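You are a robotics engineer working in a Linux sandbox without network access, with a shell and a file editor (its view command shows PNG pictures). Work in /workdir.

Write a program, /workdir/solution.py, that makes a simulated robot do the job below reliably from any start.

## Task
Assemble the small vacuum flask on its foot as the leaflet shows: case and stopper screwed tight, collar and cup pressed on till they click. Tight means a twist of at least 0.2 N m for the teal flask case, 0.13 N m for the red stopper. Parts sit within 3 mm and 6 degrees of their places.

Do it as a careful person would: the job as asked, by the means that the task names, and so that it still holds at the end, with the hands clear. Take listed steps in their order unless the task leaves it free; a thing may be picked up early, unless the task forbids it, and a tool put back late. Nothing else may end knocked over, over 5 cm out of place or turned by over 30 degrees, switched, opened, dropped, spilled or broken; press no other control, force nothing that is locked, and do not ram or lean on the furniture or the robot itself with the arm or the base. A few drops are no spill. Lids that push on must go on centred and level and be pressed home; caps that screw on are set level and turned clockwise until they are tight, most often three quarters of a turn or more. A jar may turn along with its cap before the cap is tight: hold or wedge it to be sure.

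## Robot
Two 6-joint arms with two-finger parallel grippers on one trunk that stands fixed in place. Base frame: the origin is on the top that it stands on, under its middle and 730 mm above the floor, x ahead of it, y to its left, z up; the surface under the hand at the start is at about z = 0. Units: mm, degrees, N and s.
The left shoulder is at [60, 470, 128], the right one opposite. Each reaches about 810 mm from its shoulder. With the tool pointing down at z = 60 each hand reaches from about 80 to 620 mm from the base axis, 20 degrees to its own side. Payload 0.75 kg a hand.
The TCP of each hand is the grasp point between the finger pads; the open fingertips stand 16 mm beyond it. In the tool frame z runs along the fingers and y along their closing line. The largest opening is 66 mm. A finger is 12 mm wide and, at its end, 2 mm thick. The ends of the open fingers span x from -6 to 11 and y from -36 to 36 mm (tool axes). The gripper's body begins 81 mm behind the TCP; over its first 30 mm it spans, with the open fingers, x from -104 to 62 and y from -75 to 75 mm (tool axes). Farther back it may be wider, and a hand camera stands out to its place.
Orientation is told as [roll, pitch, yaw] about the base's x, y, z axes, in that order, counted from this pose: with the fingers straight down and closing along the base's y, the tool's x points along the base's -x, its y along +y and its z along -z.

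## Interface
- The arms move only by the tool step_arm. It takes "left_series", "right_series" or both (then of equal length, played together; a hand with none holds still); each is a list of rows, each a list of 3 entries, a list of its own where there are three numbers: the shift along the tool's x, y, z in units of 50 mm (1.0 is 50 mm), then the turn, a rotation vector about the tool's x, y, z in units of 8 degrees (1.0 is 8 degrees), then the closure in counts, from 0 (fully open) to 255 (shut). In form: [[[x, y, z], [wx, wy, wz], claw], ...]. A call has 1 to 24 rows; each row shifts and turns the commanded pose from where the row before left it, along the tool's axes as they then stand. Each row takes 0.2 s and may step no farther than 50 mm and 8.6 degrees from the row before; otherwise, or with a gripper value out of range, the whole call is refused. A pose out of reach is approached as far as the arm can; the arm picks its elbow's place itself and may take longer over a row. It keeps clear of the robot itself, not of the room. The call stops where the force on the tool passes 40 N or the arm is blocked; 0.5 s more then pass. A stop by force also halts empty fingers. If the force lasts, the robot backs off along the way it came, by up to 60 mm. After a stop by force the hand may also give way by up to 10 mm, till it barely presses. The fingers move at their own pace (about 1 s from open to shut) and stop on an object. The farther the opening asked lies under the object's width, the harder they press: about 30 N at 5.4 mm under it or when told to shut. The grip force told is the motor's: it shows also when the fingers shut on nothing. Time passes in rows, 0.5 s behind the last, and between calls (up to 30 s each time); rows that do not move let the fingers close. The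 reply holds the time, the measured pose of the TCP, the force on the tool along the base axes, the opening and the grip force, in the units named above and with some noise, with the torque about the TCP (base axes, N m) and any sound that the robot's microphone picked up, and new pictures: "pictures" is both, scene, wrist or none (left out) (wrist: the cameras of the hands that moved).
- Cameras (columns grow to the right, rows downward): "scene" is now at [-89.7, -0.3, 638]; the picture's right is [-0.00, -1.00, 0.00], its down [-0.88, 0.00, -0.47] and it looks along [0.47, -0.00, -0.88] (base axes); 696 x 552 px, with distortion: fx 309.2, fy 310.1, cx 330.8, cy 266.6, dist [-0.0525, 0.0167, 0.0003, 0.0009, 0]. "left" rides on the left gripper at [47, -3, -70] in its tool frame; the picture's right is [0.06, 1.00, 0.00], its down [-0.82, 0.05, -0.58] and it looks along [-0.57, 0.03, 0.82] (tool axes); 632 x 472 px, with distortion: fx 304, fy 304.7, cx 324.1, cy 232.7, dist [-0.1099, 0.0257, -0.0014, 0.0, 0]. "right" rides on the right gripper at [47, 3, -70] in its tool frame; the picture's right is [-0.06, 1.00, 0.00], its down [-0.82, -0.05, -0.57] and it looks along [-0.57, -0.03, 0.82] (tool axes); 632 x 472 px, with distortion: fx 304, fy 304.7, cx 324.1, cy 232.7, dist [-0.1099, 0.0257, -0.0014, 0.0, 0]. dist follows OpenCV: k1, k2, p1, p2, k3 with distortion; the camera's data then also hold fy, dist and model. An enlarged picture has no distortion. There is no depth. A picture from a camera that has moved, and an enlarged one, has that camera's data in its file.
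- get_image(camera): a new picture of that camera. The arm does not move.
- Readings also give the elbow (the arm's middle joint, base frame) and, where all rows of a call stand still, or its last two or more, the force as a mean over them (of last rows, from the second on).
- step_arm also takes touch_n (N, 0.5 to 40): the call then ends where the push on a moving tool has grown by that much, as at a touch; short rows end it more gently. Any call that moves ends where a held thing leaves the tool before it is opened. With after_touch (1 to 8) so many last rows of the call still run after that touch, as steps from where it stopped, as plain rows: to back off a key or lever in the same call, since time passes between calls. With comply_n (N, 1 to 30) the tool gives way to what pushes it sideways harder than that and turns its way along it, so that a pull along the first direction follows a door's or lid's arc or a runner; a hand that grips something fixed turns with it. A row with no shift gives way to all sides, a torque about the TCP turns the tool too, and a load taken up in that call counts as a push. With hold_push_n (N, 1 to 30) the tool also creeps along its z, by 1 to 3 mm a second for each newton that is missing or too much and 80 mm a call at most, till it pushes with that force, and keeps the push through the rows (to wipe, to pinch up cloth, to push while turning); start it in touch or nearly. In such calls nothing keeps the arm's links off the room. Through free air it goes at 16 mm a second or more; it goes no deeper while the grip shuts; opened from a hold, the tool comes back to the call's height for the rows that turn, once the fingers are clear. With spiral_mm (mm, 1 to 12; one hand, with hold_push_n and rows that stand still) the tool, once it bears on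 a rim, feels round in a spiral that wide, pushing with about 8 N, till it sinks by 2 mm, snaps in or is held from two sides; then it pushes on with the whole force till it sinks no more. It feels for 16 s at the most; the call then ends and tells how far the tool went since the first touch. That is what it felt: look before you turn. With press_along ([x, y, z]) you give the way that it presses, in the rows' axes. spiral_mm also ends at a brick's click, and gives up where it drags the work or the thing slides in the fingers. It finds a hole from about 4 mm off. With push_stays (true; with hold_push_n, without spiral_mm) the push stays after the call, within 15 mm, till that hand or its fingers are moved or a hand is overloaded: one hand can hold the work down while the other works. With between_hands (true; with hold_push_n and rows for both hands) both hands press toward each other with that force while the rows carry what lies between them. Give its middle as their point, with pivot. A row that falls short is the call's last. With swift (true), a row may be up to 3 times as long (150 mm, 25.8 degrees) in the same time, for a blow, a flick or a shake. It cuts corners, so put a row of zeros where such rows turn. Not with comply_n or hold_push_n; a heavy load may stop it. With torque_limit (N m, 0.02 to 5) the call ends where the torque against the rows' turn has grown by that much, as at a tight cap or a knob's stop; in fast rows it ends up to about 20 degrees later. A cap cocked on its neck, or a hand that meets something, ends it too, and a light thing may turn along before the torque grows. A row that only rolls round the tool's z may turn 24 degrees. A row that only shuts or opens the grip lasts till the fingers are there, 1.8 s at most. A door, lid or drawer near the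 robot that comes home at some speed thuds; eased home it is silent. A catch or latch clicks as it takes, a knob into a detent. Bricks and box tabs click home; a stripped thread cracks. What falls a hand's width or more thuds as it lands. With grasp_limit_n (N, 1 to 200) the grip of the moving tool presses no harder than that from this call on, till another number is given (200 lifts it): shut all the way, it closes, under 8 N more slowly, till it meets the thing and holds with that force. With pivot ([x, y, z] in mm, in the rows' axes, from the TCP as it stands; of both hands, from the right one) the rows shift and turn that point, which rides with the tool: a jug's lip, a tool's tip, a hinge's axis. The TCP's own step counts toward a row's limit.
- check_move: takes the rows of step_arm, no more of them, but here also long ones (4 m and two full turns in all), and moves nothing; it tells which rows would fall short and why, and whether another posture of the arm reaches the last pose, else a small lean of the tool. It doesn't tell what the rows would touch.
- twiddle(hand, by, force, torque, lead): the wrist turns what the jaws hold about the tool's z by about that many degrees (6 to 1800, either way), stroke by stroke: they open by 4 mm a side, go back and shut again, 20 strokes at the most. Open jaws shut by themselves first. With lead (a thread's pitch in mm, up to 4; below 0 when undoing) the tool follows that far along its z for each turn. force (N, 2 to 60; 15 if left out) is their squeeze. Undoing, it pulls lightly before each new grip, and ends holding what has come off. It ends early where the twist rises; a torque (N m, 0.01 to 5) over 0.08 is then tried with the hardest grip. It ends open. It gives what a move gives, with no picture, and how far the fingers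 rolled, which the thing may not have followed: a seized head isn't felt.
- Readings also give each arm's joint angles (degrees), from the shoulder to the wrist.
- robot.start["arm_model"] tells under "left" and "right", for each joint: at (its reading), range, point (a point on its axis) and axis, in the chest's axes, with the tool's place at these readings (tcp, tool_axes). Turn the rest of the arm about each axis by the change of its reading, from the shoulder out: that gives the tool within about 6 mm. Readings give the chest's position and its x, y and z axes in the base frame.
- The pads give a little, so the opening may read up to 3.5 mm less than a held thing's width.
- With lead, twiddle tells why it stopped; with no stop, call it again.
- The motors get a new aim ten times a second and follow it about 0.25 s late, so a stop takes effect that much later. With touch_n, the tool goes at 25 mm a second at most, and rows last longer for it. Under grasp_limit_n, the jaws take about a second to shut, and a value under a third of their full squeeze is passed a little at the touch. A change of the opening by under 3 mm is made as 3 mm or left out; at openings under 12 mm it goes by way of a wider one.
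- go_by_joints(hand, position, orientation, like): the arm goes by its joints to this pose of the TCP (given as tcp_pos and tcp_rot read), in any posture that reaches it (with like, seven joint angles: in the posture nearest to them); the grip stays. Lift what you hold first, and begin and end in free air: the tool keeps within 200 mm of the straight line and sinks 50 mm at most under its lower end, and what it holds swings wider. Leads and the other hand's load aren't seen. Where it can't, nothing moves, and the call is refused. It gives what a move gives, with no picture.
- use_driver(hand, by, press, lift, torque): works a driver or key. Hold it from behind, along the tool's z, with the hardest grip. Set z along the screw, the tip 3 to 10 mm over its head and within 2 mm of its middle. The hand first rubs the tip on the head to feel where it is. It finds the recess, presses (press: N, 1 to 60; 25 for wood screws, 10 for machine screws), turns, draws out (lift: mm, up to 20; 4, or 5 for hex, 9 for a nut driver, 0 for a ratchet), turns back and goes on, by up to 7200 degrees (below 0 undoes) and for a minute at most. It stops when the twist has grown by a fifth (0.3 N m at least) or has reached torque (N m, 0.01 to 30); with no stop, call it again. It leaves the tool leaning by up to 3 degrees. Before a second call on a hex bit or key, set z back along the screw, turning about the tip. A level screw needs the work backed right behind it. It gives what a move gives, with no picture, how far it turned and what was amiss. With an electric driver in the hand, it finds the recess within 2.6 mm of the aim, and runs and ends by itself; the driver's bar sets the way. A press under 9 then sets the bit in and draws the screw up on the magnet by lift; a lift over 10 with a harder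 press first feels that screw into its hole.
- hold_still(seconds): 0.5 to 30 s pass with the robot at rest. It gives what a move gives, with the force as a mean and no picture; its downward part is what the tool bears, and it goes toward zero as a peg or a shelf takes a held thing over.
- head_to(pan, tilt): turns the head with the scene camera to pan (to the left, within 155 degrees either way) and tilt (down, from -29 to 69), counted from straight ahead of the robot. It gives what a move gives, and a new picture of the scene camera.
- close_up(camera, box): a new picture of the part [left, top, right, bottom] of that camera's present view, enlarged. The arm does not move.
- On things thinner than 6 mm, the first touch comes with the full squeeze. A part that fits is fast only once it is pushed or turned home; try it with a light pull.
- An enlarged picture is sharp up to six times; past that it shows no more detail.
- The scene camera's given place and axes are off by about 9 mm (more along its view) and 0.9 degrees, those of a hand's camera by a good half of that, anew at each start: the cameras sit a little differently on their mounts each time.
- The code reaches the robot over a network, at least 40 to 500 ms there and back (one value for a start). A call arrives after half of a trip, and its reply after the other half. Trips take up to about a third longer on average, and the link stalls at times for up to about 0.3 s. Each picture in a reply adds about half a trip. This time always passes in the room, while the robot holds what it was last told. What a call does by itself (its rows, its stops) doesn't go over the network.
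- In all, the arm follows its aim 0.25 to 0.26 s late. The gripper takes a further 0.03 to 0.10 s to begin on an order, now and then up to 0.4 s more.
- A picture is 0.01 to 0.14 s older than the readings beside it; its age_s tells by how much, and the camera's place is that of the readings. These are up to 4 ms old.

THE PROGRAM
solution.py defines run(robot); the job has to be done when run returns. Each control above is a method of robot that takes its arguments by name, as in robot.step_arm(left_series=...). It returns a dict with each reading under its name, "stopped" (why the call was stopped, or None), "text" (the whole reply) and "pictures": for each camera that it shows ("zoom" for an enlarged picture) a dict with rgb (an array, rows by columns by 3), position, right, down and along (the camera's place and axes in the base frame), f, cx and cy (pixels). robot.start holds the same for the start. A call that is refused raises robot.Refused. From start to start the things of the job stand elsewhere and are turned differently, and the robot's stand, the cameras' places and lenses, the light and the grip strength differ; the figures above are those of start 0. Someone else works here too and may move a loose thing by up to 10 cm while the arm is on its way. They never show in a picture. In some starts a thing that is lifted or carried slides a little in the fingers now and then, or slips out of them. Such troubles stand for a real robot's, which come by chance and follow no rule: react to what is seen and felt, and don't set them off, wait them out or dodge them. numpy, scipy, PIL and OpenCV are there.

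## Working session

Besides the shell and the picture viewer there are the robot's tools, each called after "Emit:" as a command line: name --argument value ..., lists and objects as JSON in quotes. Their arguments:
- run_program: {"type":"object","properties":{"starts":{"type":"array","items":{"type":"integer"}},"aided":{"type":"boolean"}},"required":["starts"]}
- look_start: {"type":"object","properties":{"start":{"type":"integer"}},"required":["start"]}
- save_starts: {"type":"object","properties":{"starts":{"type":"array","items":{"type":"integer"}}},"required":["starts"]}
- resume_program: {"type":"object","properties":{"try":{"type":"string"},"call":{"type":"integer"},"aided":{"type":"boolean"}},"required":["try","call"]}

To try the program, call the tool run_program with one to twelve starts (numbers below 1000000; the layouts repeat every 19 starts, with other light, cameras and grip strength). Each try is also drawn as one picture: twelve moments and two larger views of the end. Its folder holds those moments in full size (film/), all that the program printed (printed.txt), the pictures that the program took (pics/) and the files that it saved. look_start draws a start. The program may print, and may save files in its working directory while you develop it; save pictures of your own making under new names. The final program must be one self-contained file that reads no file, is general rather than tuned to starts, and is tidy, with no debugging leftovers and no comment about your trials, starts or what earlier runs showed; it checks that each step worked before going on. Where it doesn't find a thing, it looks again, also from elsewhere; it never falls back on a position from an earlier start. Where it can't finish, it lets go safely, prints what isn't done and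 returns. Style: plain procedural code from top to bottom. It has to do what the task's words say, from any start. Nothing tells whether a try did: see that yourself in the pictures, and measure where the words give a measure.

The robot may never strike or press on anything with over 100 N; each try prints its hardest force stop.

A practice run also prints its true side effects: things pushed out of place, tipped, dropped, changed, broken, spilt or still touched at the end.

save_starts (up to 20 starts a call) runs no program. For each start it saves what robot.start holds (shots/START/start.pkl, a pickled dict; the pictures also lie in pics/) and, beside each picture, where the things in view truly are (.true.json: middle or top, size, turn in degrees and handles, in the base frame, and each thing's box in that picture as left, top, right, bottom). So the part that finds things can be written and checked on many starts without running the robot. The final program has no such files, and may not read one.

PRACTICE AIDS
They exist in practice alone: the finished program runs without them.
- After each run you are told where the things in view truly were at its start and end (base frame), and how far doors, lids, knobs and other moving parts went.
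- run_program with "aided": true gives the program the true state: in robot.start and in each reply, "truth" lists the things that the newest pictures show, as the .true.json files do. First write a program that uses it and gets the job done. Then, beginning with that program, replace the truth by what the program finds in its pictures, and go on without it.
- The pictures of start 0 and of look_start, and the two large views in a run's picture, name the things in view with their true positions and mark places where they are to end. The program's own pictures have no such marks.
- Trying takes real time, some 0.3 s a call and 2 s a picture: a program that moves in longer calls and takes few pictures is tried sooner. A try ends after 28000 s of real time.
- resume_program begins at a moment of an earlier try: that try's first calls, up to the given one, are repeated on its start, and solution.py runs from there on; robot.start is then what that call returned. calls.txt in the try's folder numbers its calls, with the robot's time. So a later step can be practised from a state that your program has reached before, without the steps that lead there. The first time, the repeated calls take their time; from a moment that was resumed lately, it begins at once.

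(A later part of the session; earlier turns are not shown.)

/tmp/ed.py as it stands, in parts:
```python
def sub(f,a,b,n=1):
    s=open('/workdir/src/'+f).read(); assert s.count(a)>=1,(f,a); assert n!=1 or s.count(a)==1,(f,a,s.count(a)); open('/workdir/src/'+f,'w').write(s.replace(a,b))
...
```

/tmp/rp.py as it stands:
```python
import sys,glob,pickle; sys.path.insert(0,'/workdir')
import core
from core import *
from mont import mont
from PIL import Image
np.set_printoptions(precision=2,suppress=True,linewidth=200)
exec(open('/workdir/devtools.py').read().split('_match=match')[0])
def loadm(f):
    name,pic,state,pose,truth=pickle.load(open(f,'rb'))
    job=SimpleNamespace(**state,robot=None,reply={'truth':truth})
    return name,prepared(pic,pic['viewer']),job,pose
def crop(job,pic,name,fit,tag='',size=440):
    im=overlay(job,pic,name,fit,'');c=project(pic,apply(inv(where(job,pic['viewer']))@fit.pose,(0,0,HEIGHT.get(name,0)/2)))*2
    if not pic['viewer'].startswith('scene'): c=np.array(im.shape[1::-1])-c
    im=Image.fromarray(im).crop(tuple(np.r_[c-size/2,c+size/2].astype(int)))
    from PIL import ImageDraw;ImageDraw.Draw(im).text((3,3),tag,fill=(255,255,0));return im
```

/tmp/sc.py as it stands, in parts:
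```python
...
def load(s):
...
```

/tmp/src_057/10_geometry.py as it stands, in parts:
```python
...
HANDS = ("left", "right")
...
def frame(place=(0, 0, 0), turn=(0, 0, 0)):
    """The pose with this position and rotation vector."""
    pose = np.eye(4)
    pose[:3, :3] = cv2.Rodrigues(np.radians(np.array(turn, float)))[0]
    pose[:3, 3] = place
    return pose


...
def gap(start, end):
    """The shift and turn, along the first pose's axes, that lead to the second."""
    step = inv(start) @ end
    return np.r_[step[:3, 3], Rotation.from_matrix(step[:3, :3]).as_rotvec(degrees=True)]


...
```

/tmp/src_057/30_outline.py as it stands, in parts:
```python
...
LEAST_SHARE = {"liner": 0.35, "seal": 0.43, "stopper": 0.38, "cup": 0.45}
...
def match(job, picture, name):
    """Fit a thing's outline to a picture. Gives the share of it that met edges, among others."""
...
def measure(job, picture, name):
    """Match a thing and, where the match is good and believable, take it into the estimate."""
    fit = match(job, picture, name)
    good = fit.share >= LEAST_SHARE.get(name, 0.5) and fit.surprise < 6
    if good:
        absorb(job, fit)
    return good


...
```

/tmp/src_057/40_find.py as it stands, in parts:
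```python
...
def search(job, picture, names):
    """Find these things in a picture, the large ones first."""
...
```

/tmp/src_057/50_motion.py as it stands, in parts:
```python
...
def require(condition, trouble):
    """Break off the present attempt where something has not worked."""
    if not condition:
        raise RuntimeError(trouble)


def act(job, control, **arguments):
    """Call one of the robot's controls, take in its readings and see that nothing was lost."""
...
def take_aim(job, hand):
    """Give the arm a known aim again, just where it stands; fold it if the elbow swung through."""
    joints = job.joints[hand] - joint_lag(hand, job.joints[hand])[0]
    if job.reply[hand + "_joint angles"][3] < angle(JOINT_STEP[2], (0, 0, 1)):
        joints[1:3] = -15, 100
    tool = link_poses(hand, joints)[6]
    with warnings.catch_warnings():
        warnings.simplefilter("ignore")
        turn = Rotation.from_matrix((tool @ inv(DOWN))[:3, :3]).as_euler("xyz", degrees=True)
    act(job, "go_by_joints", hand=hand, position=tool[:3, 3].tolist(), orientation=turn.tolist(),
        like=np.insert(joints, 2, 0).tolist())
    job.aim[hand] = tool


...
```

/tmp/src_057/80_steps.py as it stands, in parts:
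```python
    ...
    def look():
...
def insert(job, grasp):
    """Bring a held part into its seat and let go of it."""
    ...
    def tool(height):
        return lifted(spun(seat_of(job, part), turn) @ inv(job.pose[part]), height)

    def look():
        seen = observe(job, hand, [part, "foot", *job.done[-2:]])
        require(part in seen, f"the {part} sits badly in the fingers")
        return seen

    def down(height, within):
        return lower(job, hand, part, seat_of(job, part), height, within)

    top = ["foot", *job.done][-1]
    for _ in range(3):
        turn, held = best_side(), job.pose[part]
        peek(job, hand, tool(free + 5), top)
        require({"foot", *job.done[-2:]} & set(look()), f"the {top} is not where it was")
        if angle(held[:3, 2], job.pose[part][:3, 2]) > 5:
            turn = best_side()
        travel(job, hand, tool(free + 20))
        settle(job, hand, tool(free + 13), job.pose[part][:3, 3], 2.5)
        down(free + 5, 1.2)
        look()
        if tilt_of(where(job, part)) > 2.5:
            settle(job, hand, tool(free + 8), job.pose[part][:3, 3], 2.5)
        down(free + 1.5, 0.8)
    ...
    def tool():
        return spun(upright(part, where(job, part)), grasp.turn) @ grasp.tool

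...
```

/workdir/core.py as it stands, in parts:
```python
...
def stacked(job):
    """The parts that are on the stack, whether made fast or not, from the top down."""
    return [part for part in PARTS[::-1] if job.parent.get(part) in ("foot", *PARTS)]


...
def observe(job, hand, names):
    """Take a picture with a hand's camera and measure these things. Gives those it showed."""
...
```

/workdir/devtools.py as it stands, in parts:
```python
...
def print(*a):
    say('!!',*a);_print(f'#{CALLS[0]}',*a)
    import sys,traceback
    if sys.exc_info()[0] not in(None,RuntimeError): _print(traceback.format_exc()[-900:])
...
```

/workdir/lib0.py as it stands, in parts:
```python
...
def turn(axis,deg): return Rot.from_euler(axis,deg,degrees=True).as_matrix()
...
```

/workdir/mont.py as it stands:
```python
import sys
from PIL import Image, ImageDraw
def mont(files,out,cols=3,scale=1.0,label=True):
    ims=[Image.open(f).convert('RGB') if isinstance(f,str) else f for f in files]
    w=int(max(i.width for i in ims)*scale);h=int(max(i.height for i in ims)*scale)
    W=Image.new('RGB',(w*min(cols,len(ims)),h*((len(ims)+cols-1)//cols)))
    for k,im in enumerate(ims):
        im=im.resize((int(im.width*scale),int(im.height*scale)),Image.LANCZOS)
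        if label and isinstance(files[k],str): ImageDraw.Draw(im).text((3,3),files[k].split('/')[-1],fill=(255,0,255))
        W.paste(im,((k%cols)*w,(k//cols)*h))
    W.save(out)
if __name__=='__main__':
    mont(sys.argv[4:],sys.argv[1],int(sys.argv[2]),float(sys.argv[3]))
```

```bash
cd /workdir; f=runs/057_start68/dev.txt; grep "share\|^> mount\|^> pick\|^> insert" $f | sed 's/  */ /g' | awk '/mount seal/{p=1} p' | head -32 | cut -c1-140; echo; for d in runs/05[4-7]_*; do grep -h "share" $d/dev.txt | awk -v d=$d '{for(i=1;i<=NF;i++){if($i=="share")s=$(i+1); if($i=="surprise")u=$(i+1); if($i=="n")n=$(i+1)}; if(u>4.5 && s>0.45) print d,$1,$2,$3,s,n,u}'; done
```

```text
> mount seal
> pick
 051@190 left seal share 0.68 n 284 surprise 2.2 step [-0.25 -0.17 2.48 -0.22 -0.14 0.03] sd [2.2 2.18 0.92] 
 052@192 left seal share 0.75 n 238 surprise 2.5 step [-0.05 1.12 0.86 -0.09 0. 0.04] sd [0.23 0.41 0.56] 
 053@203 left seal share 0.89 n 142 surprise 1.0 step [-0. 1.39 1.07 0.26 -0.07 -0.1 ] sd [0.57 0.67 0.53] 
 054@205 left seal share 0.85 n 141 surprise 0.5 step [-0.45 1.14 1.19 -0.03 0.09 -0.02] sd [0.19 0.38 0.38] 
> insert
 055@207 left seal share 0.83 n 140 surprise 0.4 step [-0.38 1.03 1.07 0.03 0.03 -0.02] sd [0.16 0.36 0.37] 
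 056@207 left foot share 0.90 n 49 surprise 1.5 step [-0.9 0.12 -1.19 0.07 0.15 -0.01] sd [0.97 0.92 0.55] 
 057@207 left liner share 0.81 n 120 surprise 2.3 step [-0.04 -0.36 0.39 0.07 -0.04 -0.03] sd [0.24 0.3 0.54] 
 058@207 left ring share 0.92 n 207 surprise 0.4 step [ 0.01 0.09 -0.05 0.05 0.05 0.01] sd [0.24 0.25 0.54] 
 059@213 left seal share 0.83 n 141 surprise 0.4 step [-0.38 1.07 1.09 0.02 0.01 -0.03] sd [0.15 0.35 0.37] 
 060@213 left foot share 0.90 n 59 surprise 1.7 step [ 0.36 -0. -0.53 0.02 -0.03 0.01] sd [0.2 0.23 0.36] 
 061@213 left liner share 0.91 n 77 surprise 1.4 step [ 0.26 -0.28 -0.53 -0.02 0.02 0. ] sd [0.19 0.24 0.42] 
 062@213 left ring share 0.94 n 192 surprise 1.7 step [ 0.14 0.3 0.1 0.05 -0.02 0.01] sd [0.15 0.2 0.35] 
 063@221 left foot share 0.81 n 69 surprise 1.4 step [-0.29 -0.32 -0.9 -0.01 0.06 0. ] sd [0.36 0.36 0.36] 
 064@221 left seal share 0.69 n 283 surprise 1.9 step [-0.68 -0.32 1.76 0.24 -0.3 -0. ] sd [0.72 0.73 1.08] 
> mount case
> pick
 065@229 right case share 0.71 n 486 surprise 2.7 step [ 1.2 -4.28 0.87 -0.24 -0.22 -0.11] sd [3.13 4.62 3.76] 
 066@232 right case share 0.76 n 491 surprise 2.3 step [ 0.91 -0.55 0.49 0.08 0.14 -0.1 ] sd [0.62 0.5 0.65] 
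 067@239 right case share 0.81 n 434 surprise 2.4 step [ 1.5 -0.04 -0.34 0.34 -0.27 -0.03] sd [3.09 3.28 0.56] 
 068@241 right case share 0.83 n 439 surprise 0.7 step [-0.02 0.08 -0.06 0.05 0.05 0.01] sd [0.3 0.26 0.42] 
> insert
 069@243 right case share 0.83 n 439 surprise 0.5 step [-0.02 0.04 -0.08 0.03 0.02 0. ] sd [0.22 0.19 0.35] 
 071@243 right ring share 0.53 n 83 surprise 4.5 step [ 1.87 5.43 4.26 1.71 -0.09 -0.74] sd [1.4 1.22 1.38] 
 072@243 right seal share 0.51 n 209 surprise 6.5 step [ 2.01 -4.53 -0.91 2.67 0.19 0.02] sd [0.78 0.77 0.89] 
 073@248 right case share 0.88 n 441 surprise 0.4 step [-0.02 0. -0.09 0.01 0.02 -0. ] sd [0.19 0.16 0.31] 
 077@262 right case share 0.87 n 441 surprise 0.5 step [-0.01 0.01 -0.07 0.02 0.02 -0. ] sd [0.16 0.14 0.28] 
 078@262 right foot share 0.38 n 34 surprise 3.7 step [ 2.49 0.41 -1.56 0.17 -0.61 0.18] sd [0.76 0.68 0.83] 
 081@266 right case share 0.81 n 441 surprise 0.5 step [-0.03 0.06 -0.06 0.03 0.02 0.01] sd [0.15 0.13 0.26] 
 082@266 right foot share 0.89 n 71 surprise 7.5 step [-1.38 -3.97 -4.35 -0.9 0.03 0.67] sd [0.69 0.58 0.88] 

runs/056_start55 108@367 right seal 0.57 80 5.4
runs/056_start75 069@227 right case 0.83 467 4.6
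runs/056_start83 105@353 left seal 0.71 24 6.2
runs/057_start60 123@393 right case 0.68 180 5.2
runs/057_start68 072@243 right seal 0.51 209 6.5
runs/057_start68 082@266 right foot 0.89 71 7.5
runs/057_start68 085@275 right foot 0.69 256 6.1
runs/057_start68 124@448 right case 0.80 137 6.9
runs/057_start68 125@448 right collar 0.90 297 6.7
runs/057_start68 128@456 right case 0.86 265 5.2
runs/057_start69 086@258 right seal 0.82 45 5.2
```

```bash
cd /workdir/runs/057_start68; ls m07[0-6]*.jpg; python3 ../../mont.py /tmp/a.png 2 0.6 m071_ring.jpg m072_seal.jpg m073_case.jpg m082_foot.jpg
```

```text
m071_ring.jpg
m072_seal.jpg
m073_case.jpg
```

View /tmp/a.png

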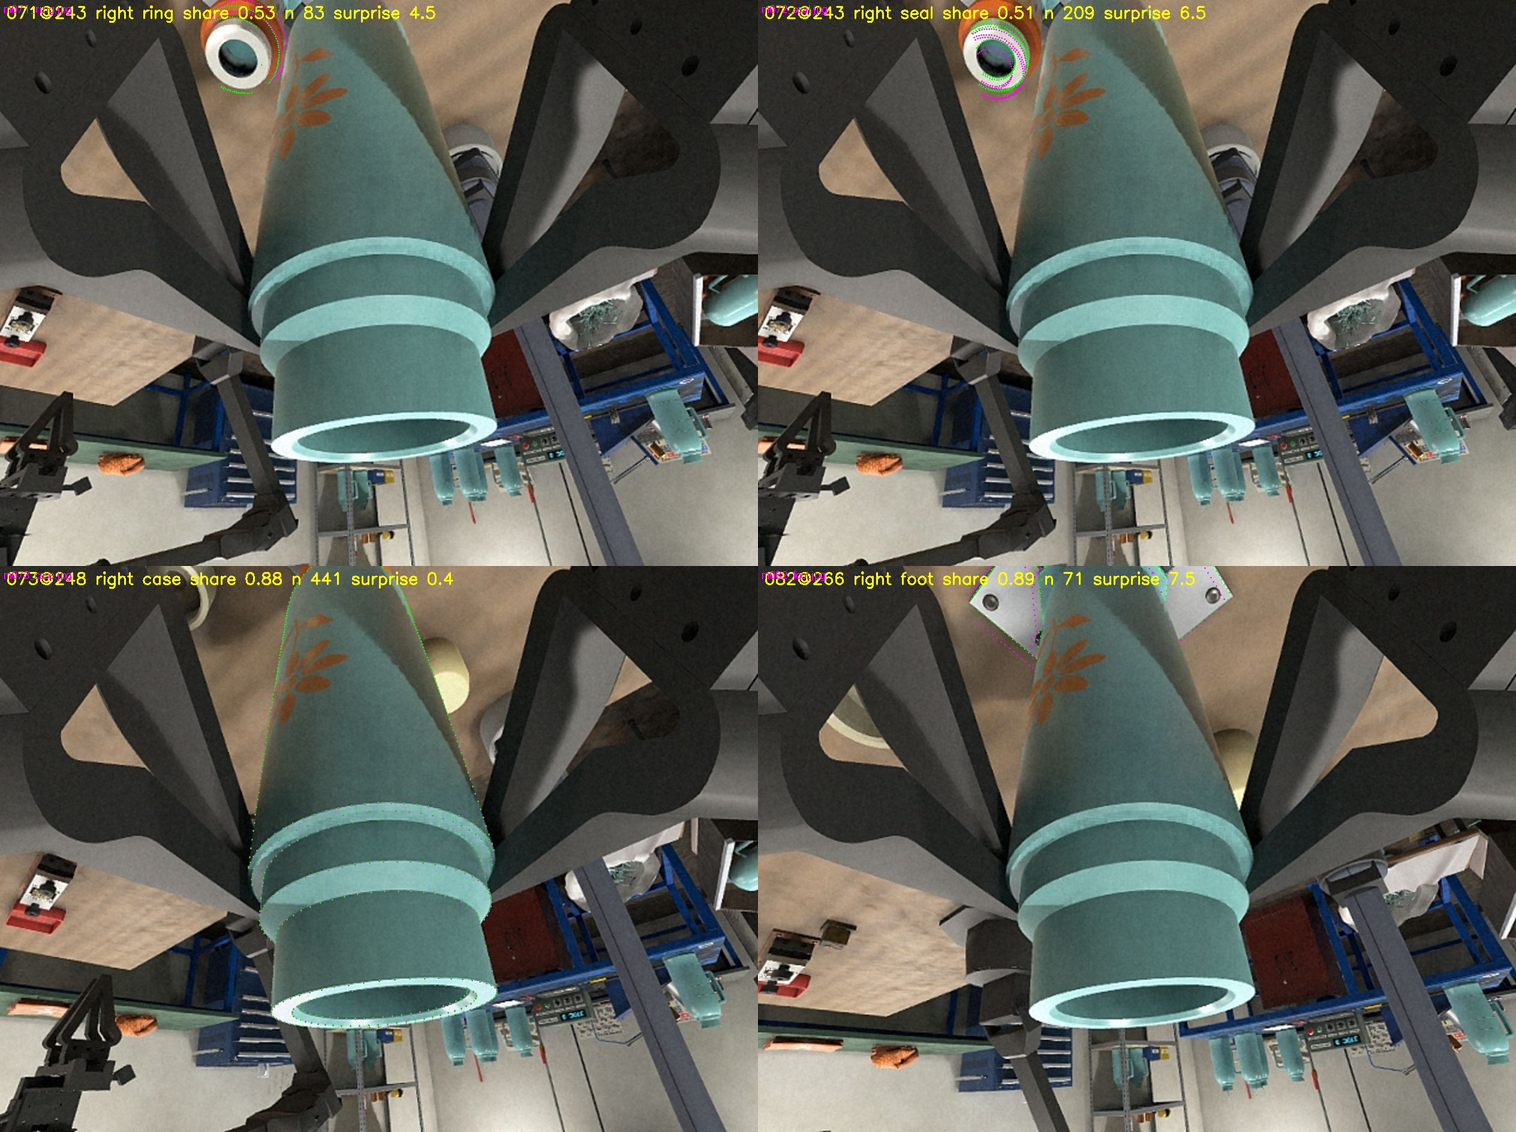

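```bash
cd /workdir; cat > /tmp/st.py <<'E'
import re,glob,sys,numpy as np
L={"liner": 0.35, "seal": 0.43, "stopper": 0.38, "cup": 0.45};R=[]
for d in sorted(glob.glob('/workdir/runs/05[04-9]_*')+glob.glob('/workdir/runs/046_*')):
    for l in open(d+'/dev.txt'):
        m=re.search(r'(\d+)@(\d+) (\w+) +(\w+) share ([\d.]+) n (\d+) surprise ([\d.]+)',l)
        if m: R.append((d[-12:],m[1],m[3],m[4],float(m[5]),int(m[6]),float(m[7])))
ok=[r for r in R if r[4]>=L.get(r[3],.5)]
print(len(R),len(ok),np.percentile([r[6] for r in ok],[50,90,99,99.9]))
for r in ok:
    if r[6]>3+8*(r[4]-L.get(r[3],.5)) or r[6]>5: print(r)
E
python3 /tmp/st.py
```

```text
4726 4688 [1.     1.9    3.313  6.1313]
('/046_start45', '027', 'left', 'liner', 0.55, 147, 4.7)
('/046_start59', '040', 'left', 'cushion', 0.62, 77, 4.5)
('/056_start55', '037', 'left', 'cushion', 0.59, 82, 4.1)
('/056_start55', '108', 'right', 'seal', 0.57, 80, 5.4)
('/056_start83', '105', 'left', 'seal', 0.71, 24, 6.2)
('/057_start60', '123', 'right', 'case', 0.68, 180, 5.2)
('/057_start68', '071', 'right', 'ring', 0.53, 83, 4.5)
('/057_start68', '072', 'right', 'seal', 0.51, 209, 6.5)
('/057_start68', '082', 'right', 'foot', 0.89, 71, 7.5)
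('/057_start68', '085', 'right', 'foot', 0.69, 256, 6.1)
('/057_start68', '124', 'right', 'case', 0.8, 137, 6.9)
('/057_start68', '125', 'right', 'collar', 0.9, 297, 6.7)
('/057_start68', '128', 'right', 'case', 0.86, 265, 5.2)
('/057_start69', '086', 'right', 'seal', 0.82, 45, 5.2)
```

```bash
cd /workdir && python3 - <<'E'
exec(open('/tmp/ed.py').read())
sub('30_outline.py','''    """Match a thing and, where the match is good and believable, take it into the estimate."""
    fit = match(job, picture, name)
    good = fit.share >= LEAST_SHARE.get(name, 0.5) and fit.surprise < 6
''','''    """Match a thing and take it into the estimate; the better the match, the more may it surprise."""
    fit = match(job, picture, name)
    spare = fit.share - LEAST_SHARE.get(name, 0.5)
    good = spare >= 0 and fit.surprise < 3.5 + spare * min(12, fit.count / 6)
'''.replace('Match a thing and take it into the estimate; the better the match, the more may it surprise.','Take a thing\'s match into the estimate if it is good; the better, the more it may surprise.'))
sub('80_steps.py','''        seen = observe(job, hand, [part, "foot", *job.done[-2:]])
''','''        seen = observe(job, hand, [part, "foot", *below[:2]])
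''')
sub('80_steps.py','''    top = ["foot", *job.done][-1]
''','''    below = stacked(job)
    top = [*below, "foot"][0]
''')
sub('80_steps.py','''        require({"foot", *job.done[-2:]} & set(look()), f"the {top} is not where it was")
''','''        require(len(look()) > 1, f"the {top} is not where it was")
''')
sub('50_motion.py','''    act(job, "go_by_joints", hand=hand, position=tool[:3, 3].tolist(), orientation=turn.tolist(),
        like=np.insert(joints, 2, 0).tolist())
    job.aim[hand] = tool
''','''    with suppress(job.robot.Refused):
        act(job, "go_by_joints", hand=hand, position=tool[:3, 3].tolist(),
            orientation=turn.tolist(), like=np.insert(joints, 2, 0).tolist())
        job.aim[hand] = tool
''')
E
awk 'length>100' src/*.py; ./build.sh devtools.py; grep -n "def insert" -A32 core.py
```

```text
    """Take a thing's match into the estimate if it is good; the better, the more it may surprise."""
1831:def insert(job, grasp):
1832-    """Bring a held part into its seat and let go of it."""
1833-    hand, part = grasp.hand, grasp.part
1834-    _, _, loose, free = SEAT[part]
1835-
1836-    def best_side():
1837-        turn = turn_at(job, grasp, seat_of(job, part))
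1838-        require(turn is not None, f"the {part} can't be brought to its seat as it is held")
1839-        return turn
1840-
1841-    def tool(height):
1842-        return lifted(spun(seat_of(job, part), turn) @ inv(job.pose[part]), height)
1843-
1844-    def look():
1845-        seen = observe(job, hand, [part, "foot", *below[:2]])
1846-        require(part in seen, f"the {part} sits badly in the fingers")
1847-        return seen
1848-
1849-    def down(height, within):
1850-        return lower(job, hand, part, seat_of(job, part), height, within)
1851-
1852-    below = stacked(job)
1853-    top = [*below, "foot"][0]
1854-    for _ in range(3):
1855-        turn, held = best_side(), job.pose[part]
1856-        peek(job, hand, tool(free + 5), top)
1857-        require(len(look()) > 1, f"the {top} is not where it was")
1858-        if angle(held[:3, 2], job.pose[part][:3, 2]) > 5:
1859-            turn = best_side()
1860-        travel(job, hand, tool(free + 20))
1861-        settle(job, hand, tool(free + 13), job.pose[part][:3, 3], 2.5)
1862-        down(free + 5, 1.2)
1863-        look()
```

```bash
cd /workdir && python3 - <<'E'
exec(open('/tmp/ed.py').read())
sub('30_outline.py',"Take a thing's match into the estimate if it is good; the better, the more it may surprise.","Take a good match of a thing into the estimate; the better, the more it may surprise.")
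E
awk 'length>100' src/*.py; ./build.sh devtools.py; df -h /workdir /tmp | tail -2; du -sh runs
```

```text
/dev/vda        252G   20G   62G  25% /
/dev/vda        252G   20G   62G  25% /
19G	runs
```

Emit:
run_program --starts '[72,74,77,79,81,85,86,87,88,89]'

```text
start 72: the program ran to its end; ended at 1076 s after 623 calls; force stops 0; side effects: none; picture: runs/058_start72/film.png
truly, at the start (base frame, mm): black liner cushion middle [342.0, 314.0, 10.0], turned 42.0 degrees; silvered glass liner middle [159.0, -27.0, 24.0], turned -139.0 degrees; orange shoulder ring middle [475.0, 181.0, 7.0], turned 105.0 degrees; white mouth seal middle [435.0, 32.0, 6.0], turned 125.0 degrees; teal flask case middle [413.0, -186.0, 24.0], turned 28.0 degrees; cream pouring collar middle [296.0, -306.0, 11.0], turned -61.0 degrees; red stopper middle [195.0, -139.0, 15.0], turned -94.0 degrees; cream cup middle [292.0, -164.0, 29.0], turned 118.0 degrees; flask foot middle [300.0, 30.0, 16.0], turned -90.0 degrees; flask leaflet middle [620.0, 46.0, 133.0], turned -90.0 degrees
truly, at the end (base frame, mm): teal flask case middle [300.0, 42.0, 105.0], turned -90.0 degrees; cream cup middle [300.0, 30.0, 194.0], turned 130.0 degrees; burnt flower die middle [270.0, 640.0, 16.0], turned -90.0 degrees; silver foil guide middle [310.0, 820.0, 40.0], turned -90.0 degrees; new flower die middle [310.0, 820.0, 32.0], turned -90.0 degrees; black die frame middle [310.0, 820.0, 29.0], turned -90.0 degrees
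#623 The flask is assembled.

start 74: the program ran to its end; ended at 1101 s after 581 calls; force stops 0; side effects: none; picture: runs/058_start74/film.png
truly, at the start (base frame, mm): black liner cushion middle [416.0, 137.0, 10.0], turned -169.0 degrees; silvered glass liner middle [168.0, 223.0, 24.0], turned -179.0 degrees; orange shoulder ring middle [150.0, 71.0, 7.0], turned 149.0 degrees; white mouth seal middle [336.0, 35.0, 6.0], turned -4.0 degrees; teal flask case middle [370.0, -107.0, 24.0], turned -15.0 degrees; cream pouring collar middle [284.0, -294.0, 11.0], turned 155.0 degrees; red stopper middle [233.0, -200.0, 15.0], turned 87.0 degrees; cream cup middle [131.0, -52.0, 29.0], turned -11.0 degrees; flask foot middle [250.0, -20.0, 16.0], turned -90.0 degrees; flask leaflet middle [573.0, -22.0, 133.0], turned -89.0 degrees
truly, at the end (base frame, mm): teal flask case middle [250.0, -8.0, 105.0], turned -92.0 degrees; cream pouring collar middle [250.0, -20.0, 193.0], turned 162.0 degrees; red stopper middle [250.0, -20.0, 203.0], turned 88.0 degrees; cream cup middle [250.0, -19.0, 195.0], turned -76.0 degrees; burnt flower die middle [220.0, 590.0, 16.0], turned -90.0 degrees; black die frame middle [260.0, 770.0, 29.0], turned -90.0 degrees
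#529 Trouble: the cup is not where it was.
#581 The flask is assembled.

start 77: the program ran to its end; ended at 1188 s after 639 calls; force stops 0; side effects: none; picture: runs/058_start77/film.png
truly, at the start (base frame, mm): black liner cushion middle [110.0, 10.0, 10.0], turned -40.0 degrees; silvered glass liner middle [177.0, -197.0, 24.0], turned 69.0 degrees; orange shoulder ring middle [405.0, 88.0, 7.0], turned -3.0 degrees; white mouth seal middle [275.0, 54.0, 6.0], turned 91.0 degrees; teal flask case middle [357.0, -205.0, 24.0], turned 160.0 degrees; cream pouring collar middle [220.0, 121.0, 11.0], turned -83.0 degrees; red stopper middle [121.0, -99.0, 15.0], turned 75.0 degrees; cream cup middle [199.0, -399.0, 29.0], turned -149.0 degrees; flask foot middle [250.0, -20.0, 16.0], turned -90.0 degrees; flask leaflet middle [574.0, -20.0, 133.0], turned -90.0 degrees
truly, at the end (base frame, mm): teal flask case middle [250.0, -8.0, 105.0], turned -89.0 degrees; cream pouring collar middle [250.0, -20.0, 193.0], turned -146.0 degrees; red stopper middle [250.0, -20.0, 203.0], turned -49.0 degrees; cream cup middle [250.0, -20.0, 194.0], turned 127.0 degrees; burnt flower die middle [220.0, 590.0, 16.0], turned -90.0 degrees; silver foil guide middle [260.0, 770.0, 40.0], turned -90.0 degrees; black die frame middle [260.0, 770.0, 29.0], turned -90.0 degrees
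#639 The flask is assembled.

start 79: the program ran to its end; ended at 1325 s after 604 calls; force stops 0; side effects: none; picture: runs/058_start79/film.png
truly, at the start (base frame, mm): black liner cushion middle [441.0, 0.0, 10.0], turned 153.0 degrees; silvered glass liner middle [157.0, 26.0, 24.0], turned 130.0 degrees; orange shoulder ring middle [323.0, 281.0, 7.0], turned -17.0 degrees; white mouth seal middle [294.0, 174.0, 6.0], turned -106.0 degrees; teal flask case middle [326.0, -214.0, 24.0], turned -159.0 degrees; cream pouring collar middle [200.0, 219.0, 11.0], turned 97.0 degrees; red stopper middle [448.0, -101.0, 15.0], turned -56.0 degrees; cream cup middle [174.0, -213.0, 29.0], turned 31.0 degrees; flask foot middle [300.0, 30.0, 16.0], turned -90.0 degrees; flask leaflet middle [595.0, -4.0, 133.0], turned -90.0 degrees
truly, at the end (base frame, mm): teal flask case middle [300.0, 42.0, 105.0], turned -88.0 degrees; cream cup middle [300.0, 30.0, 194.0], turned -44.0 degrees; burnt flower die middle [270.0, 640.0, 16.0], turned -90.0 degrees; silver foil guide middle [310.0, 820.0, 40.0], turned -90.0 degrees; black die frame middle [310.0, 820.0, 29.0], turned -90.0 degrees
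#604 The flask is assembled.

start 81: the program ran to its end; ended at 1141 s after 600 calls; force stops 0; side effects: none; picture: runs/058_start81/film.png
truly, at the start (base frame, mm): black liner cushion middle [256.0, 46.0, 10.0], turned 38.0 degrees; silvered glass liner middle [442.0, -145.0, 24.0], turned -32.0 degrees; orange shoulder ring middle [193.0, -39.0, 7.0], turned 72.0 degrees; white mouth seal middle [465.0, 63.0, 6.0], turned 116.0 degrees; teal flask case middle [387.0, -471.0, 24.0], turned 74.0 degrees; cream pouring collar middle [155.0, -300.0, 11.0], turned -68.0 degrees; red stopper middle [399.0, -2.0, 15.0], turned -15.0 degrees; cream cup middle [322.0, -206.0, 29.0], turned 7.0 degrees; flask foot middle [300.0, -70.0, 16.0], turned -90.0 degrees; flask leaflet middle [623.0, -55.0, 133.0], turned -90.0 degrees
truly, at the end (base frame, mm): teal flask case middle [300.0, -58.0, 105.0], turned -88.0 degrees; cream pouring collar middle [300.0, -70.0, 193.0], turned 118.0 degrees; red stopper middle [300.0, -70.0, 203.0], turned -68.0 degrees; cream cup middle [300.0, -70.0, 194.0], turned 21.0 degrees; burnt flower die middle [270.0, 540.0, 16.0], turned -90.0 degrees; silver foil guide middle [310.0, 720.0, 40.0], turned -90.0 degrees; new flower die middle [310.0, 720.0, 32.0], turned -90.0 degrees; black die frame middle [310.0, 720.0, 29.0], turned -90.0 degrees
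#600 The flask is assembled.

start 85: the program ran to its end; ended at 1219 s after 621 calls; force stops 0; side effects: none; picture: runs/058_start85/film.png
truly, at the start (base frame, mm): black liner cushion middle [133.0, -94.0, 10.0], turned -51.0 degrees; silvered glass liner middle [393.0, -210.0, 24.0], turned 30.0 degrees; orange shoulder ring middle [149.0, 198.0, 7.0], turned -176.0 degrees; white mouth seal middle [431.0, 142.0, 6.0], turned 178.0 degrees; teal flask case middle [394.0, 15.0, 24.0], turned -27.0 degrees; cream pouring collar middle [181.0, -249.0, 11.0], turned 40.0 degrees; red stopper middle [194.0, -385.0, 15.0], turned -162.0 degrees; cream cup middle [361.0, -395.0, 29.0], turned -35.0 degrees; flask foot middle [250.0, -120.0, 16.0], turned -90.0 degrees; flask leaflet middle [574.0, -120.0, 133.0], turned -90.0 degrees
truly, at the end (base frame, mm): teal flask case middle [250.0, -108.0, 105.0], turned -90.0 degrees; cream pouring collar middle [250.0, -120.0, 193.0], turned -40.0 degrees; red stopper middle [250.0, -120.0, 203.0], turned 90.0 degrees; cream cup middle [250.0, -120.0, 194.0], turned 7.0 degrees; burnt flower die middle [220.0, 490.0, 16.0], turned -90.0 degrees; silver foil guide middle [260.0, 670.0, 40.0], turned -90.0 degrees; new flower die middle [260.0, 670.0, 32.0], turned -90.0 degrees; black die frame middle [260.0, 670.0, 29.0], turned -90.0 degrees; foil head leaflet middle [573.0, 670.0, 133.0], turned -90.0 degrees; flask foot middle [250.0, -120.0, 16.0], turned -92.0 degrees
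#621 The flask is assembled.

start 86: the program ran to its end; ended at 1161 s after 836 calls; force stops 0; side effects: none; picture: runs/058_start86/film.png
truly, at the start (base frame, mm): black liner cushion middle [395.0, -142.0, 10.0], turned -42.0 degrees; silvered glass liner middle [215.0, 184.0, 24.0], turned 86.0 degrees; orange shoulder ring middle [384.0, 121.0, 7.0], turned -108.0 degrees; white mouth seal middle [122.0, -61.0, 6.0], turned -114.0 degrees; teal flask case middle [210.0, -276.0, 24.0], turned 112.0 degrees; cream pouring collar middle [373.0, -230.0, 11.0], turned 108.0 degrees; red stopper middle [118.0, -142.0, 15.0], turned 114.0 degrees; cream cup middle [362.0, -53.0, 29.0], turned -139.0 degrees; flask foot middle [250.0, -70.0, 16.0], turned -90.0 degrees; flask leaflet middle [562.0, -112.0, 133.0], turned -90.0 degrees
truly, at the end (base frame, mm): black liner cushion middle [327.0, -322.0, 10.0], turned -52.0 degrees; silvered glass liner middle [215.0, 184.0, 24.0], turned 86.0 degrees; orange shoulder ring middle [384.0, 121.0, 7.0], turned -108.0 degrees; white mouth seal middle [122.0, -61.0, 6.0], turned -114.0 degrees; teal flask case middle [210.0, -276.0, 24.0], turned 112.0 degrees; cream pouring collar middle [373.0, -230.0, 11.0], turned 108.0 degrees; red stopper middle [118.0, -142.0, 15.0], turned 114.0 degrees; cream cup middle [362.0, -53.0, 29.0], turned -139.0 degrees; burnt flower die middle [220.0, 540.0, 16.0], turned -90.0 degrees; silver foil guide middle [260.0, 720.0, 40.0], turned -90.0 degrees; new flower die middle [260.0, 720.0, 32.0], turned -90.0 degrees; black die frame middle [260.0, 720.0, 29.0], turned -90.0 degrees; foil head leaflet middle [573.0, 720.0, 133.0], turned -90.0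 degrees
#43 Trouble: the right camera did not make out the plate.
#138 Trouble: the cushion does not go into its seat.
#212 Trouble: the cushion does not go into its seat.
#233 Trouble: the cushion is not where it was.
#320 Trouble: the cushion does not go into its seat.
#399 Trouble: the cushion does not go into its seat.
#432 Trouble: the foot is not where it was.
#507 Trouble: the cushion does not go into its seat.
#538 Trouble: the foot is not where it was.
#570 Trouble: the foot is not where it was.
#602 Trouble: the foot is not where it was.
#680 Trouble: the cushion does not go into its seat.
#712 Trouble: the foot is not where it was.
#746 Trouble: the foot is not where it was.
#823 Trouble: the cushion does not go into its seat.
#836 Not done: cushion, liner, ring, seal, case, collar, stopper, cup.

start 87: the program ran to its end; ended at 1128 s after 605 calls; force stops 0; side effects: none; picture: runs/058_start87/film.png
truly, at the start (base frame, mm): black liner cushion middle [438.0, 195.0, 10.0], turned -3.0 degrees; silvered glass liner middle [301.0, 190.0, 24.0], turned -32.0 degrees; orange shoulder ring middle [190.0, 195.0, 7.0], turned 155.0 degrees; white mouth seal middle [411.0, -57.0, 6.0], turned -137.0 degrees; teal flask case middle [391.0, -193.0, 24.0], turned -180.0 degrees; cream pouring collar middle [428.0, 66.0, 11.0], turned 49.0 degrees; red stopper middle [261.0, -100.0, 15.0], turned -53.0 degrees; cream cup middle [139.0, 43.0, 29.0], turned -112.0 degrees; flask foot middle [300.0, 30.0, 16.0], turned -90.0 degrees; flask leaflet middle [624.0, 30.0, 133.0], turned -90.0 degrees
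truly, at the end (base frame, mm): teal flask case middle [300.0, 42.0, 105.0], turned -91.0 degrees; cream cup middle [300.0, 30.0, 194.0], turned -51.0 degrees; burnt flower die middle [270.0, 640.0, 16.0], turned -90.0 degrees; silver foil guide middle [310.0, 820.0, 40.0], turned -90.0 degrees; new flower die middle [310.0, 820.0, 32.0], turned -90.0 degrees; black die frame middle [310.0, 820.0, 29.0], turned -90.0 degrees
#605 The flask is assembled.

start 88: the program ran to its end; ended at 1055 s after 588 calls; force stops 0; side effects: none; picture: runs/058_start88/film.png
truly, at the start (base frame, mm): black liner cushion middle [137.0, 228.0, 10.0], turned 5.0 degrees; silvered glass liner middle [347.0, -49.0, 24.0], turned -83.0 degrees; orange shoulder ring middle [217.0, 306.0, 7.0], turned -24.0 degrees; white mouth seal middle [356.0, 207.0, 6.0], turned 86.0 degrees; teal flask case middle [145.0, -93.0, 24.0], turned 49.0 degrees; cream pouring collar middle [94.0, 124.0, 11.0], turned 23.0 degrees; red stopper middle [260.0, -287.0, 15.0], turned 125.0 degrees; cream cup middle [121.0, -232.0, 29.0], turned -12.0 degrees; flask leaflet middle [524.0, 30.0, 133.0], turned -90.0 degrees; flask foot middle [200.0, 30.0, 16.0], turned -90.0 degrees
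truly, at the end (base frame, mm): teal flask case middle [200.0, 41.0, 105.0], turned -88.0 degrees; cream cup middle [200.0, 30.0, 194.0], turned -73.0 degrees; burnt flower die middle [170.0, 640.0, 16.0], turned -90.0 degrees; silver foil guide middle [210.0, 820.0, 40.0], turned -90.0 degrees; black die frame middle [210.0, 820.0, 29.0], turned -90.0 degrees
#588 The flask is assembled.

start 89: the program ran to its end; ended at 1166 s after 585 calls; force stops 0; side effects: none; picture: runs/058_start89/film.png
truly, at the start (base frame, mm): black liner cushion middle [201.0, 39.0, 10.0], turned -145.0 degrees; silvered glass liner middle [240.0, 175.0, 24.0], turned 40.0 degrees; orange shoulder ring middle [442.0, 157.0, 7.0], turned 101.0 degrees; white mouth seal middle [251.0, 305.0, 6.0], turned -87.0 degrees; teal flask case middle [391.0, -18.0, 25.0], turned -19.0 degrees; cream pouring collar middle [229.0, -115.0, 11.0], turned 6.0 degrees; red stopper middle [331.0, -137.0, 15.0], turned -84.0 degrees; cream cup middle [298.0, -248.0, 29.0], turned -23.0 degrees; flask foot middle [300.0, -20.0, 16.0], turned -90.0 degrees; flask leaflet middle [607.0, -92.0, 133.0], turned -95.0 degrees
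truly, at the end (base frame, mm): teal flask case middle [300.0, -8.0, 105.0], turned -90.0 degrees; cream pouring collar middle [300.0, -20.0, 193.0], turned -79.0 degrees; red stopper middle [300.0, -20.0, 203.0], turned -116.0 degrees; cream cup middle [300.0, -20.0, 194.0], turned 2.0 degrees; burnt flower die middle [270.0, 590.0, 16.0], turned -90.0 degrees; silver foil guide middle [310.0, 770.0, 40.0], turned -90.0 degrees; new flower die middle [310.0, 770.0, 32.0], turned -90.0 degrees; black die frame middle [310.0, 770.0, 29.0], turned -90.0 degrees
#585 The flask is assembled.
```

```bash
cd /workdir; grep "share\|^> calib\|^> mount\|!!\|^< lower" runs/058_start86/dev.txt | sed 's/  */ /g' | head -48 | cut -c1-140
```

```text
 001@0 left left share 0.99 n 148 surprise 1.6 step [ 3.07 -2.43 4.29 0.23 -0.22 0.51] sd [4.56 4.58 4.53] 
 002@0 right right share 0.72 n 148 surprise 1.6 step [-5.08 -4.32 2.31 0.07 -0.07 0.35] sd [4.55 4.58 4.52] 
> calibrate left
 003@11 left foot share 0.87 n 485 surprise 2.2 step [ 23.23 -12.73 -7.3 0.89 -3.84 -0.02] sd [32.46 24.81 28.88] 
 004@13 left foot share 0.81 n 393 surprise 1.6 step [-3.58 -3.55 1.13 -0.27 -0.87 0.49] sd [3.12 3.9 5.93] 
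 005@16 left foot share 0.82 n 401 surprise 1.2 step [ 1.12 -0.83 -0.35 -0.27 -0.22 -0.03] sd [1.84 1.23 1.66] 
 006@18 left foot share 0.77 n 404 surprise 0.5 step [-0.23 -0.62 0.15 -0.05 0.03 -0.01] sd [0.94 1.4 1.15] 
 007@21 left foot share 0.78 n 467 surprise 1.5 step [-1.09 -0.83 0.59 -0.09 0.1 -0.05] sd [0.94 0.9 0.8 ] 
 008@23 left foot share 0.81 n 408 surprise 0.5 step [ 0.03 -0.07 0.06 0.09 0.03 -0.03] sd [1.03 0.9 0.8 ] 
> calibrate right
 009@27 right foot share 0.76 n 446 surprise 2.0 step [ 2.68 21.47 -3.13 1.97 0.01 0.62] sd [28.36 26.48 24.72] 
 010@30 right foot share 0.56 n 428 surprise 5.4 step [ 8.32 -16.45 1.23 -2.65 1.49 -0.64] sd [3.32 3.53 6.11] 
 011@33 right foot share 0.74 n 432 surprise 4.5 step [ 1.12 -8.71 1.39 -0.03 0.72 0.13] sd [2.52 2.34 4.64] 
 012@36 right foot share 0.73 n 400 surprise 5.2 step [ 6.8 0.56 -1.3 0.01 -1.32 -0.15] sd [1.53 1.69 1.18] 
 013@39 right foot share 0.60 n 389 surprise 7.3 step [ 7.78 2.68 -0.95 -0.11 0.13 -0.63] sd [1.12 1.3 1.28] 
 014@42 right foot share 0.40 n 403 surprise 2.0 step [-0.71 2.82 0.39 0.03 0.4 0.32] sd [1.33 1.43 1.19] 
!! Trouble: the right camera did not make out the plate.
> calibrate right
 015@49 right foot share 0.76 n 443 surprise 0.6 step [ 0.28 3.78 -2.87 0.23 -0.04 0. ] sd [27.96 26.2 24.68] 
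 016@52 right foot share 0.61 n 430 surprise 4.4 step [ 2.87 -10.45 4.82 -1.28 0.81 -0.72] sd [2.6 3.15 4.98] 
 017@55 right foot share 0.56 n 427 surprise 2.9 step [ 0.55 3. 1.25 0.6 0.01 -0.16] sd [1.24 1.06 0.94] 
 018@58 right foot share 0.76 n 401 surprise 2.1 step [-0.25 2.24 0.79 0.4 0.04 -0.06] sd [0.99 1.2 0.93] 
 019@61 right foot share 0.69 n 399 surprise 4.0 step [ 3.18 2.78 1.14 0.26 -0.17 -0.13] sd [0.91 1.14 1.22] 
 020@64 right foot share 0.75 n 403 surprise 5.4 step [-3.71 3.99 1.26 0.15 0.8 0.68] sd [1.07 0.84 0.84] 
> mount cushion
 021@68 right cushion share 0.86 n 320 surprise 3.0 step [-0.47 6.2 1.4 0.31 -0.11 0.14] sd [2.25 2.43 0.65] 
 022@70 right cushion share 0.87 n 318 surprise 1.8 step [-0.22 -0.1 0.96 0.1 -0.18 0.03] sd [0.25 0.29 0.49] 
 023@77 right cushion share 0.85 n 271 surprise 3.8 step [-0.89 2.01 0.37 1.02 -0.28 -0.42] sd [0.67 0.68 0.53] 
 024@79 right cushion share 0.85 n 274 surprise 0.6 step [ 0.02 0.12 -0.08 0.09 -0.13 0.01] sd [0.25 0.29 0.47] 
 025@81 right cushion share 0.88 n 274 surprise 0.5 step [-0.02 0.07 -0.05 0.05 -0.06 0. ] sd [0.21 0.27 0.47] 
 026@81 right foot share 0.78 n 271 surprise 3.6 step [-2.21 1.32 -0.44 0.32 0.34 -0.05] sd [0.71 0.79 0.45] 
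< lower 13.980264808460507 cpu 0.0
 027@87 right cushion share 0.90 n 276 surprise 0.3 step [ 0.01 0.09 -0.12 0.01 -0.01 -0. ] sd [0.2 0.26 0.46] 
 028@87 right foot share 0.79 n 243 surprise 2.3 step [-0.22 0.36 0.06 0.05 -0.06 -0.01] sd [0.16 0.2 0.32] 
< lower 11.225778571208675 cpu 0.0
< lower 6.67917310633884 cpu 0.0
 029@94 right cushion share 0.93 n 276 surprise 0.4 step [ 0. 0.05 -0.03 -0.02 -0.05 0. ] sd [0.19 0.25 0.45] 
 030@94 right foot share 0.80 n 254 surprise 0.8 step [ 0.02 -0.1 -0.13 -0. -0.04 -0.03] sd [0.17 0.2 0.27] 
< lower 13.316632417345907 cpu 0.1
 031@102 right cushion share 0.91 n 276 surprise 0.5 step [-0. 0.07 -0.06 -0.01 -0.03 0. ] sd [0.19 0.25 0.45] 
 032@102 right foot share 0.71 n 244 surprise 2.3 step [-0.16 0.38 -0.08 0.02 -0.06 0. ] sd [0.14 0.17 0.24] 
< lower 10.688808055919107 cpu 0.0
< lower 6.171086433916443 cpu 0.0
 033@117 right cushion share 0.92 n 275 surprise 1.0 step [ 0.19 0.1 0.01 1.59 -1.95 -0.16] sd [1.68 1.86 1.57] 
 034@117 right foot share 0.78 n 252 surprise 0.6 step [ 0.07 -0.06 -0.13 0.01 -0.02 -0.02] sd [0.19 0.21 0.24] 
< lower 13.403325633990914 cpu 0.0
 035@122 right cushion share 0.90 n 287 surprise 0.3 step [-0.18 -0.2 0.39 -0. 0.1 0. ] sd [0.49 0.67 1.24] 
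 036@122 right foot share 0.77 n 247 surprise 1.8 step [-0.34 0.1 -0.18 0.04 -0.02 -0.03] sd [0.2 0.21 0.24] 
```

```bash
cd /workdir; cat > /tmp/u4.py <<'E'
import sys; sys.path.insert(0,'/tmp')
from rp import *
d='/workdir/runs/058_start86'
ims=[]
for f in ('m002_right','m001_left','m010_foot','m028_foot'):
    im=Image.open(f'{d}/{f}.jpg');ims.append(im.crop((232,100,1032,800)))
mont(ims,'/tmp/a.png',2,0.85)
for s in ('058_start86','058_start85','058_start87'):
    for n in sorted(glob.glob(f'/workdir/runs/{s}/state*.pkl'))[1:2]:
        j=pickle.load(open(n,'rb'));print(s,n[-7:])
        for h in HANDS: print('  ',h,j['errors'][h][:12],gap(frame((47,3 if h=='right' else -3,-70)),j['pose'][h+' camera'])[:3])
E
python3 /tmp/u4.py; grep -h "@0 " runs/05[4-8]_*/dev.txt | awk '{print $5}' | sort -n | tr '\n' ' '
```

```text
058_start86 047.pkl
   left [-1.48 -1.98  1.13  5.16  1.95 -2.68  0.    0.48 -0.66  2.22  1.68  0.  ] [-3.    1.78 -3.7 ]
   right [ 0.65 -2.12 -0.55 -1.56  2.84  2.61  0.    0.64 -0.21  4.71  4.55  0.  ] [1.47 5.27 0.64]
058_start85 082.pkl
   left [ 0.67 -0.75  0.52 -1.98  0.62 -2.82  0.    0.22 -0.48  1.87  2.13  0.  ] [-5.59  7.83  0.28]
   right [ 0.91  0.56 -0.53 -0.69  0.33 -1.1   0.   -0.07 -0.47  1.41  1.75  0.  ] [ 1.12 -0.31  4.4 ]
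058_start87 078.pkl
   left [-1.06 -0.66  1.06  1.63  1.29  3.56  0.   -0.03 -0.91  2.09  0.38  0.  ] [-1.07  4.74  5.74]
   right [-0.69 -1.58  0.82  3.01 -0.45 -2.76  0.    0.39 -0.64  2.65  1.32  0.  ] [5.89 0.73 2.91]
0.72 0.89 0.95 0.97 0.97 0.98 0.98 0.98 0.98 0.99 0.99 0.99 0.99 1.00 1.00 1.00 1.00 1.00 1.00 1.00 1.00 1.00 1.00 1.00 1.00 1.00 1.00 1.00 1.00 1.00 1.00 1.00 1.00 1.00 1.00 1.00 1.00 1.00 1.00 1.00 1.00 1.00 1.00 1.00 1.00 1.00 1.00 1.00 1.00 1.00 1.00 1.00 1.00 1.00 1.00 1.00 1.00 1.00 
```

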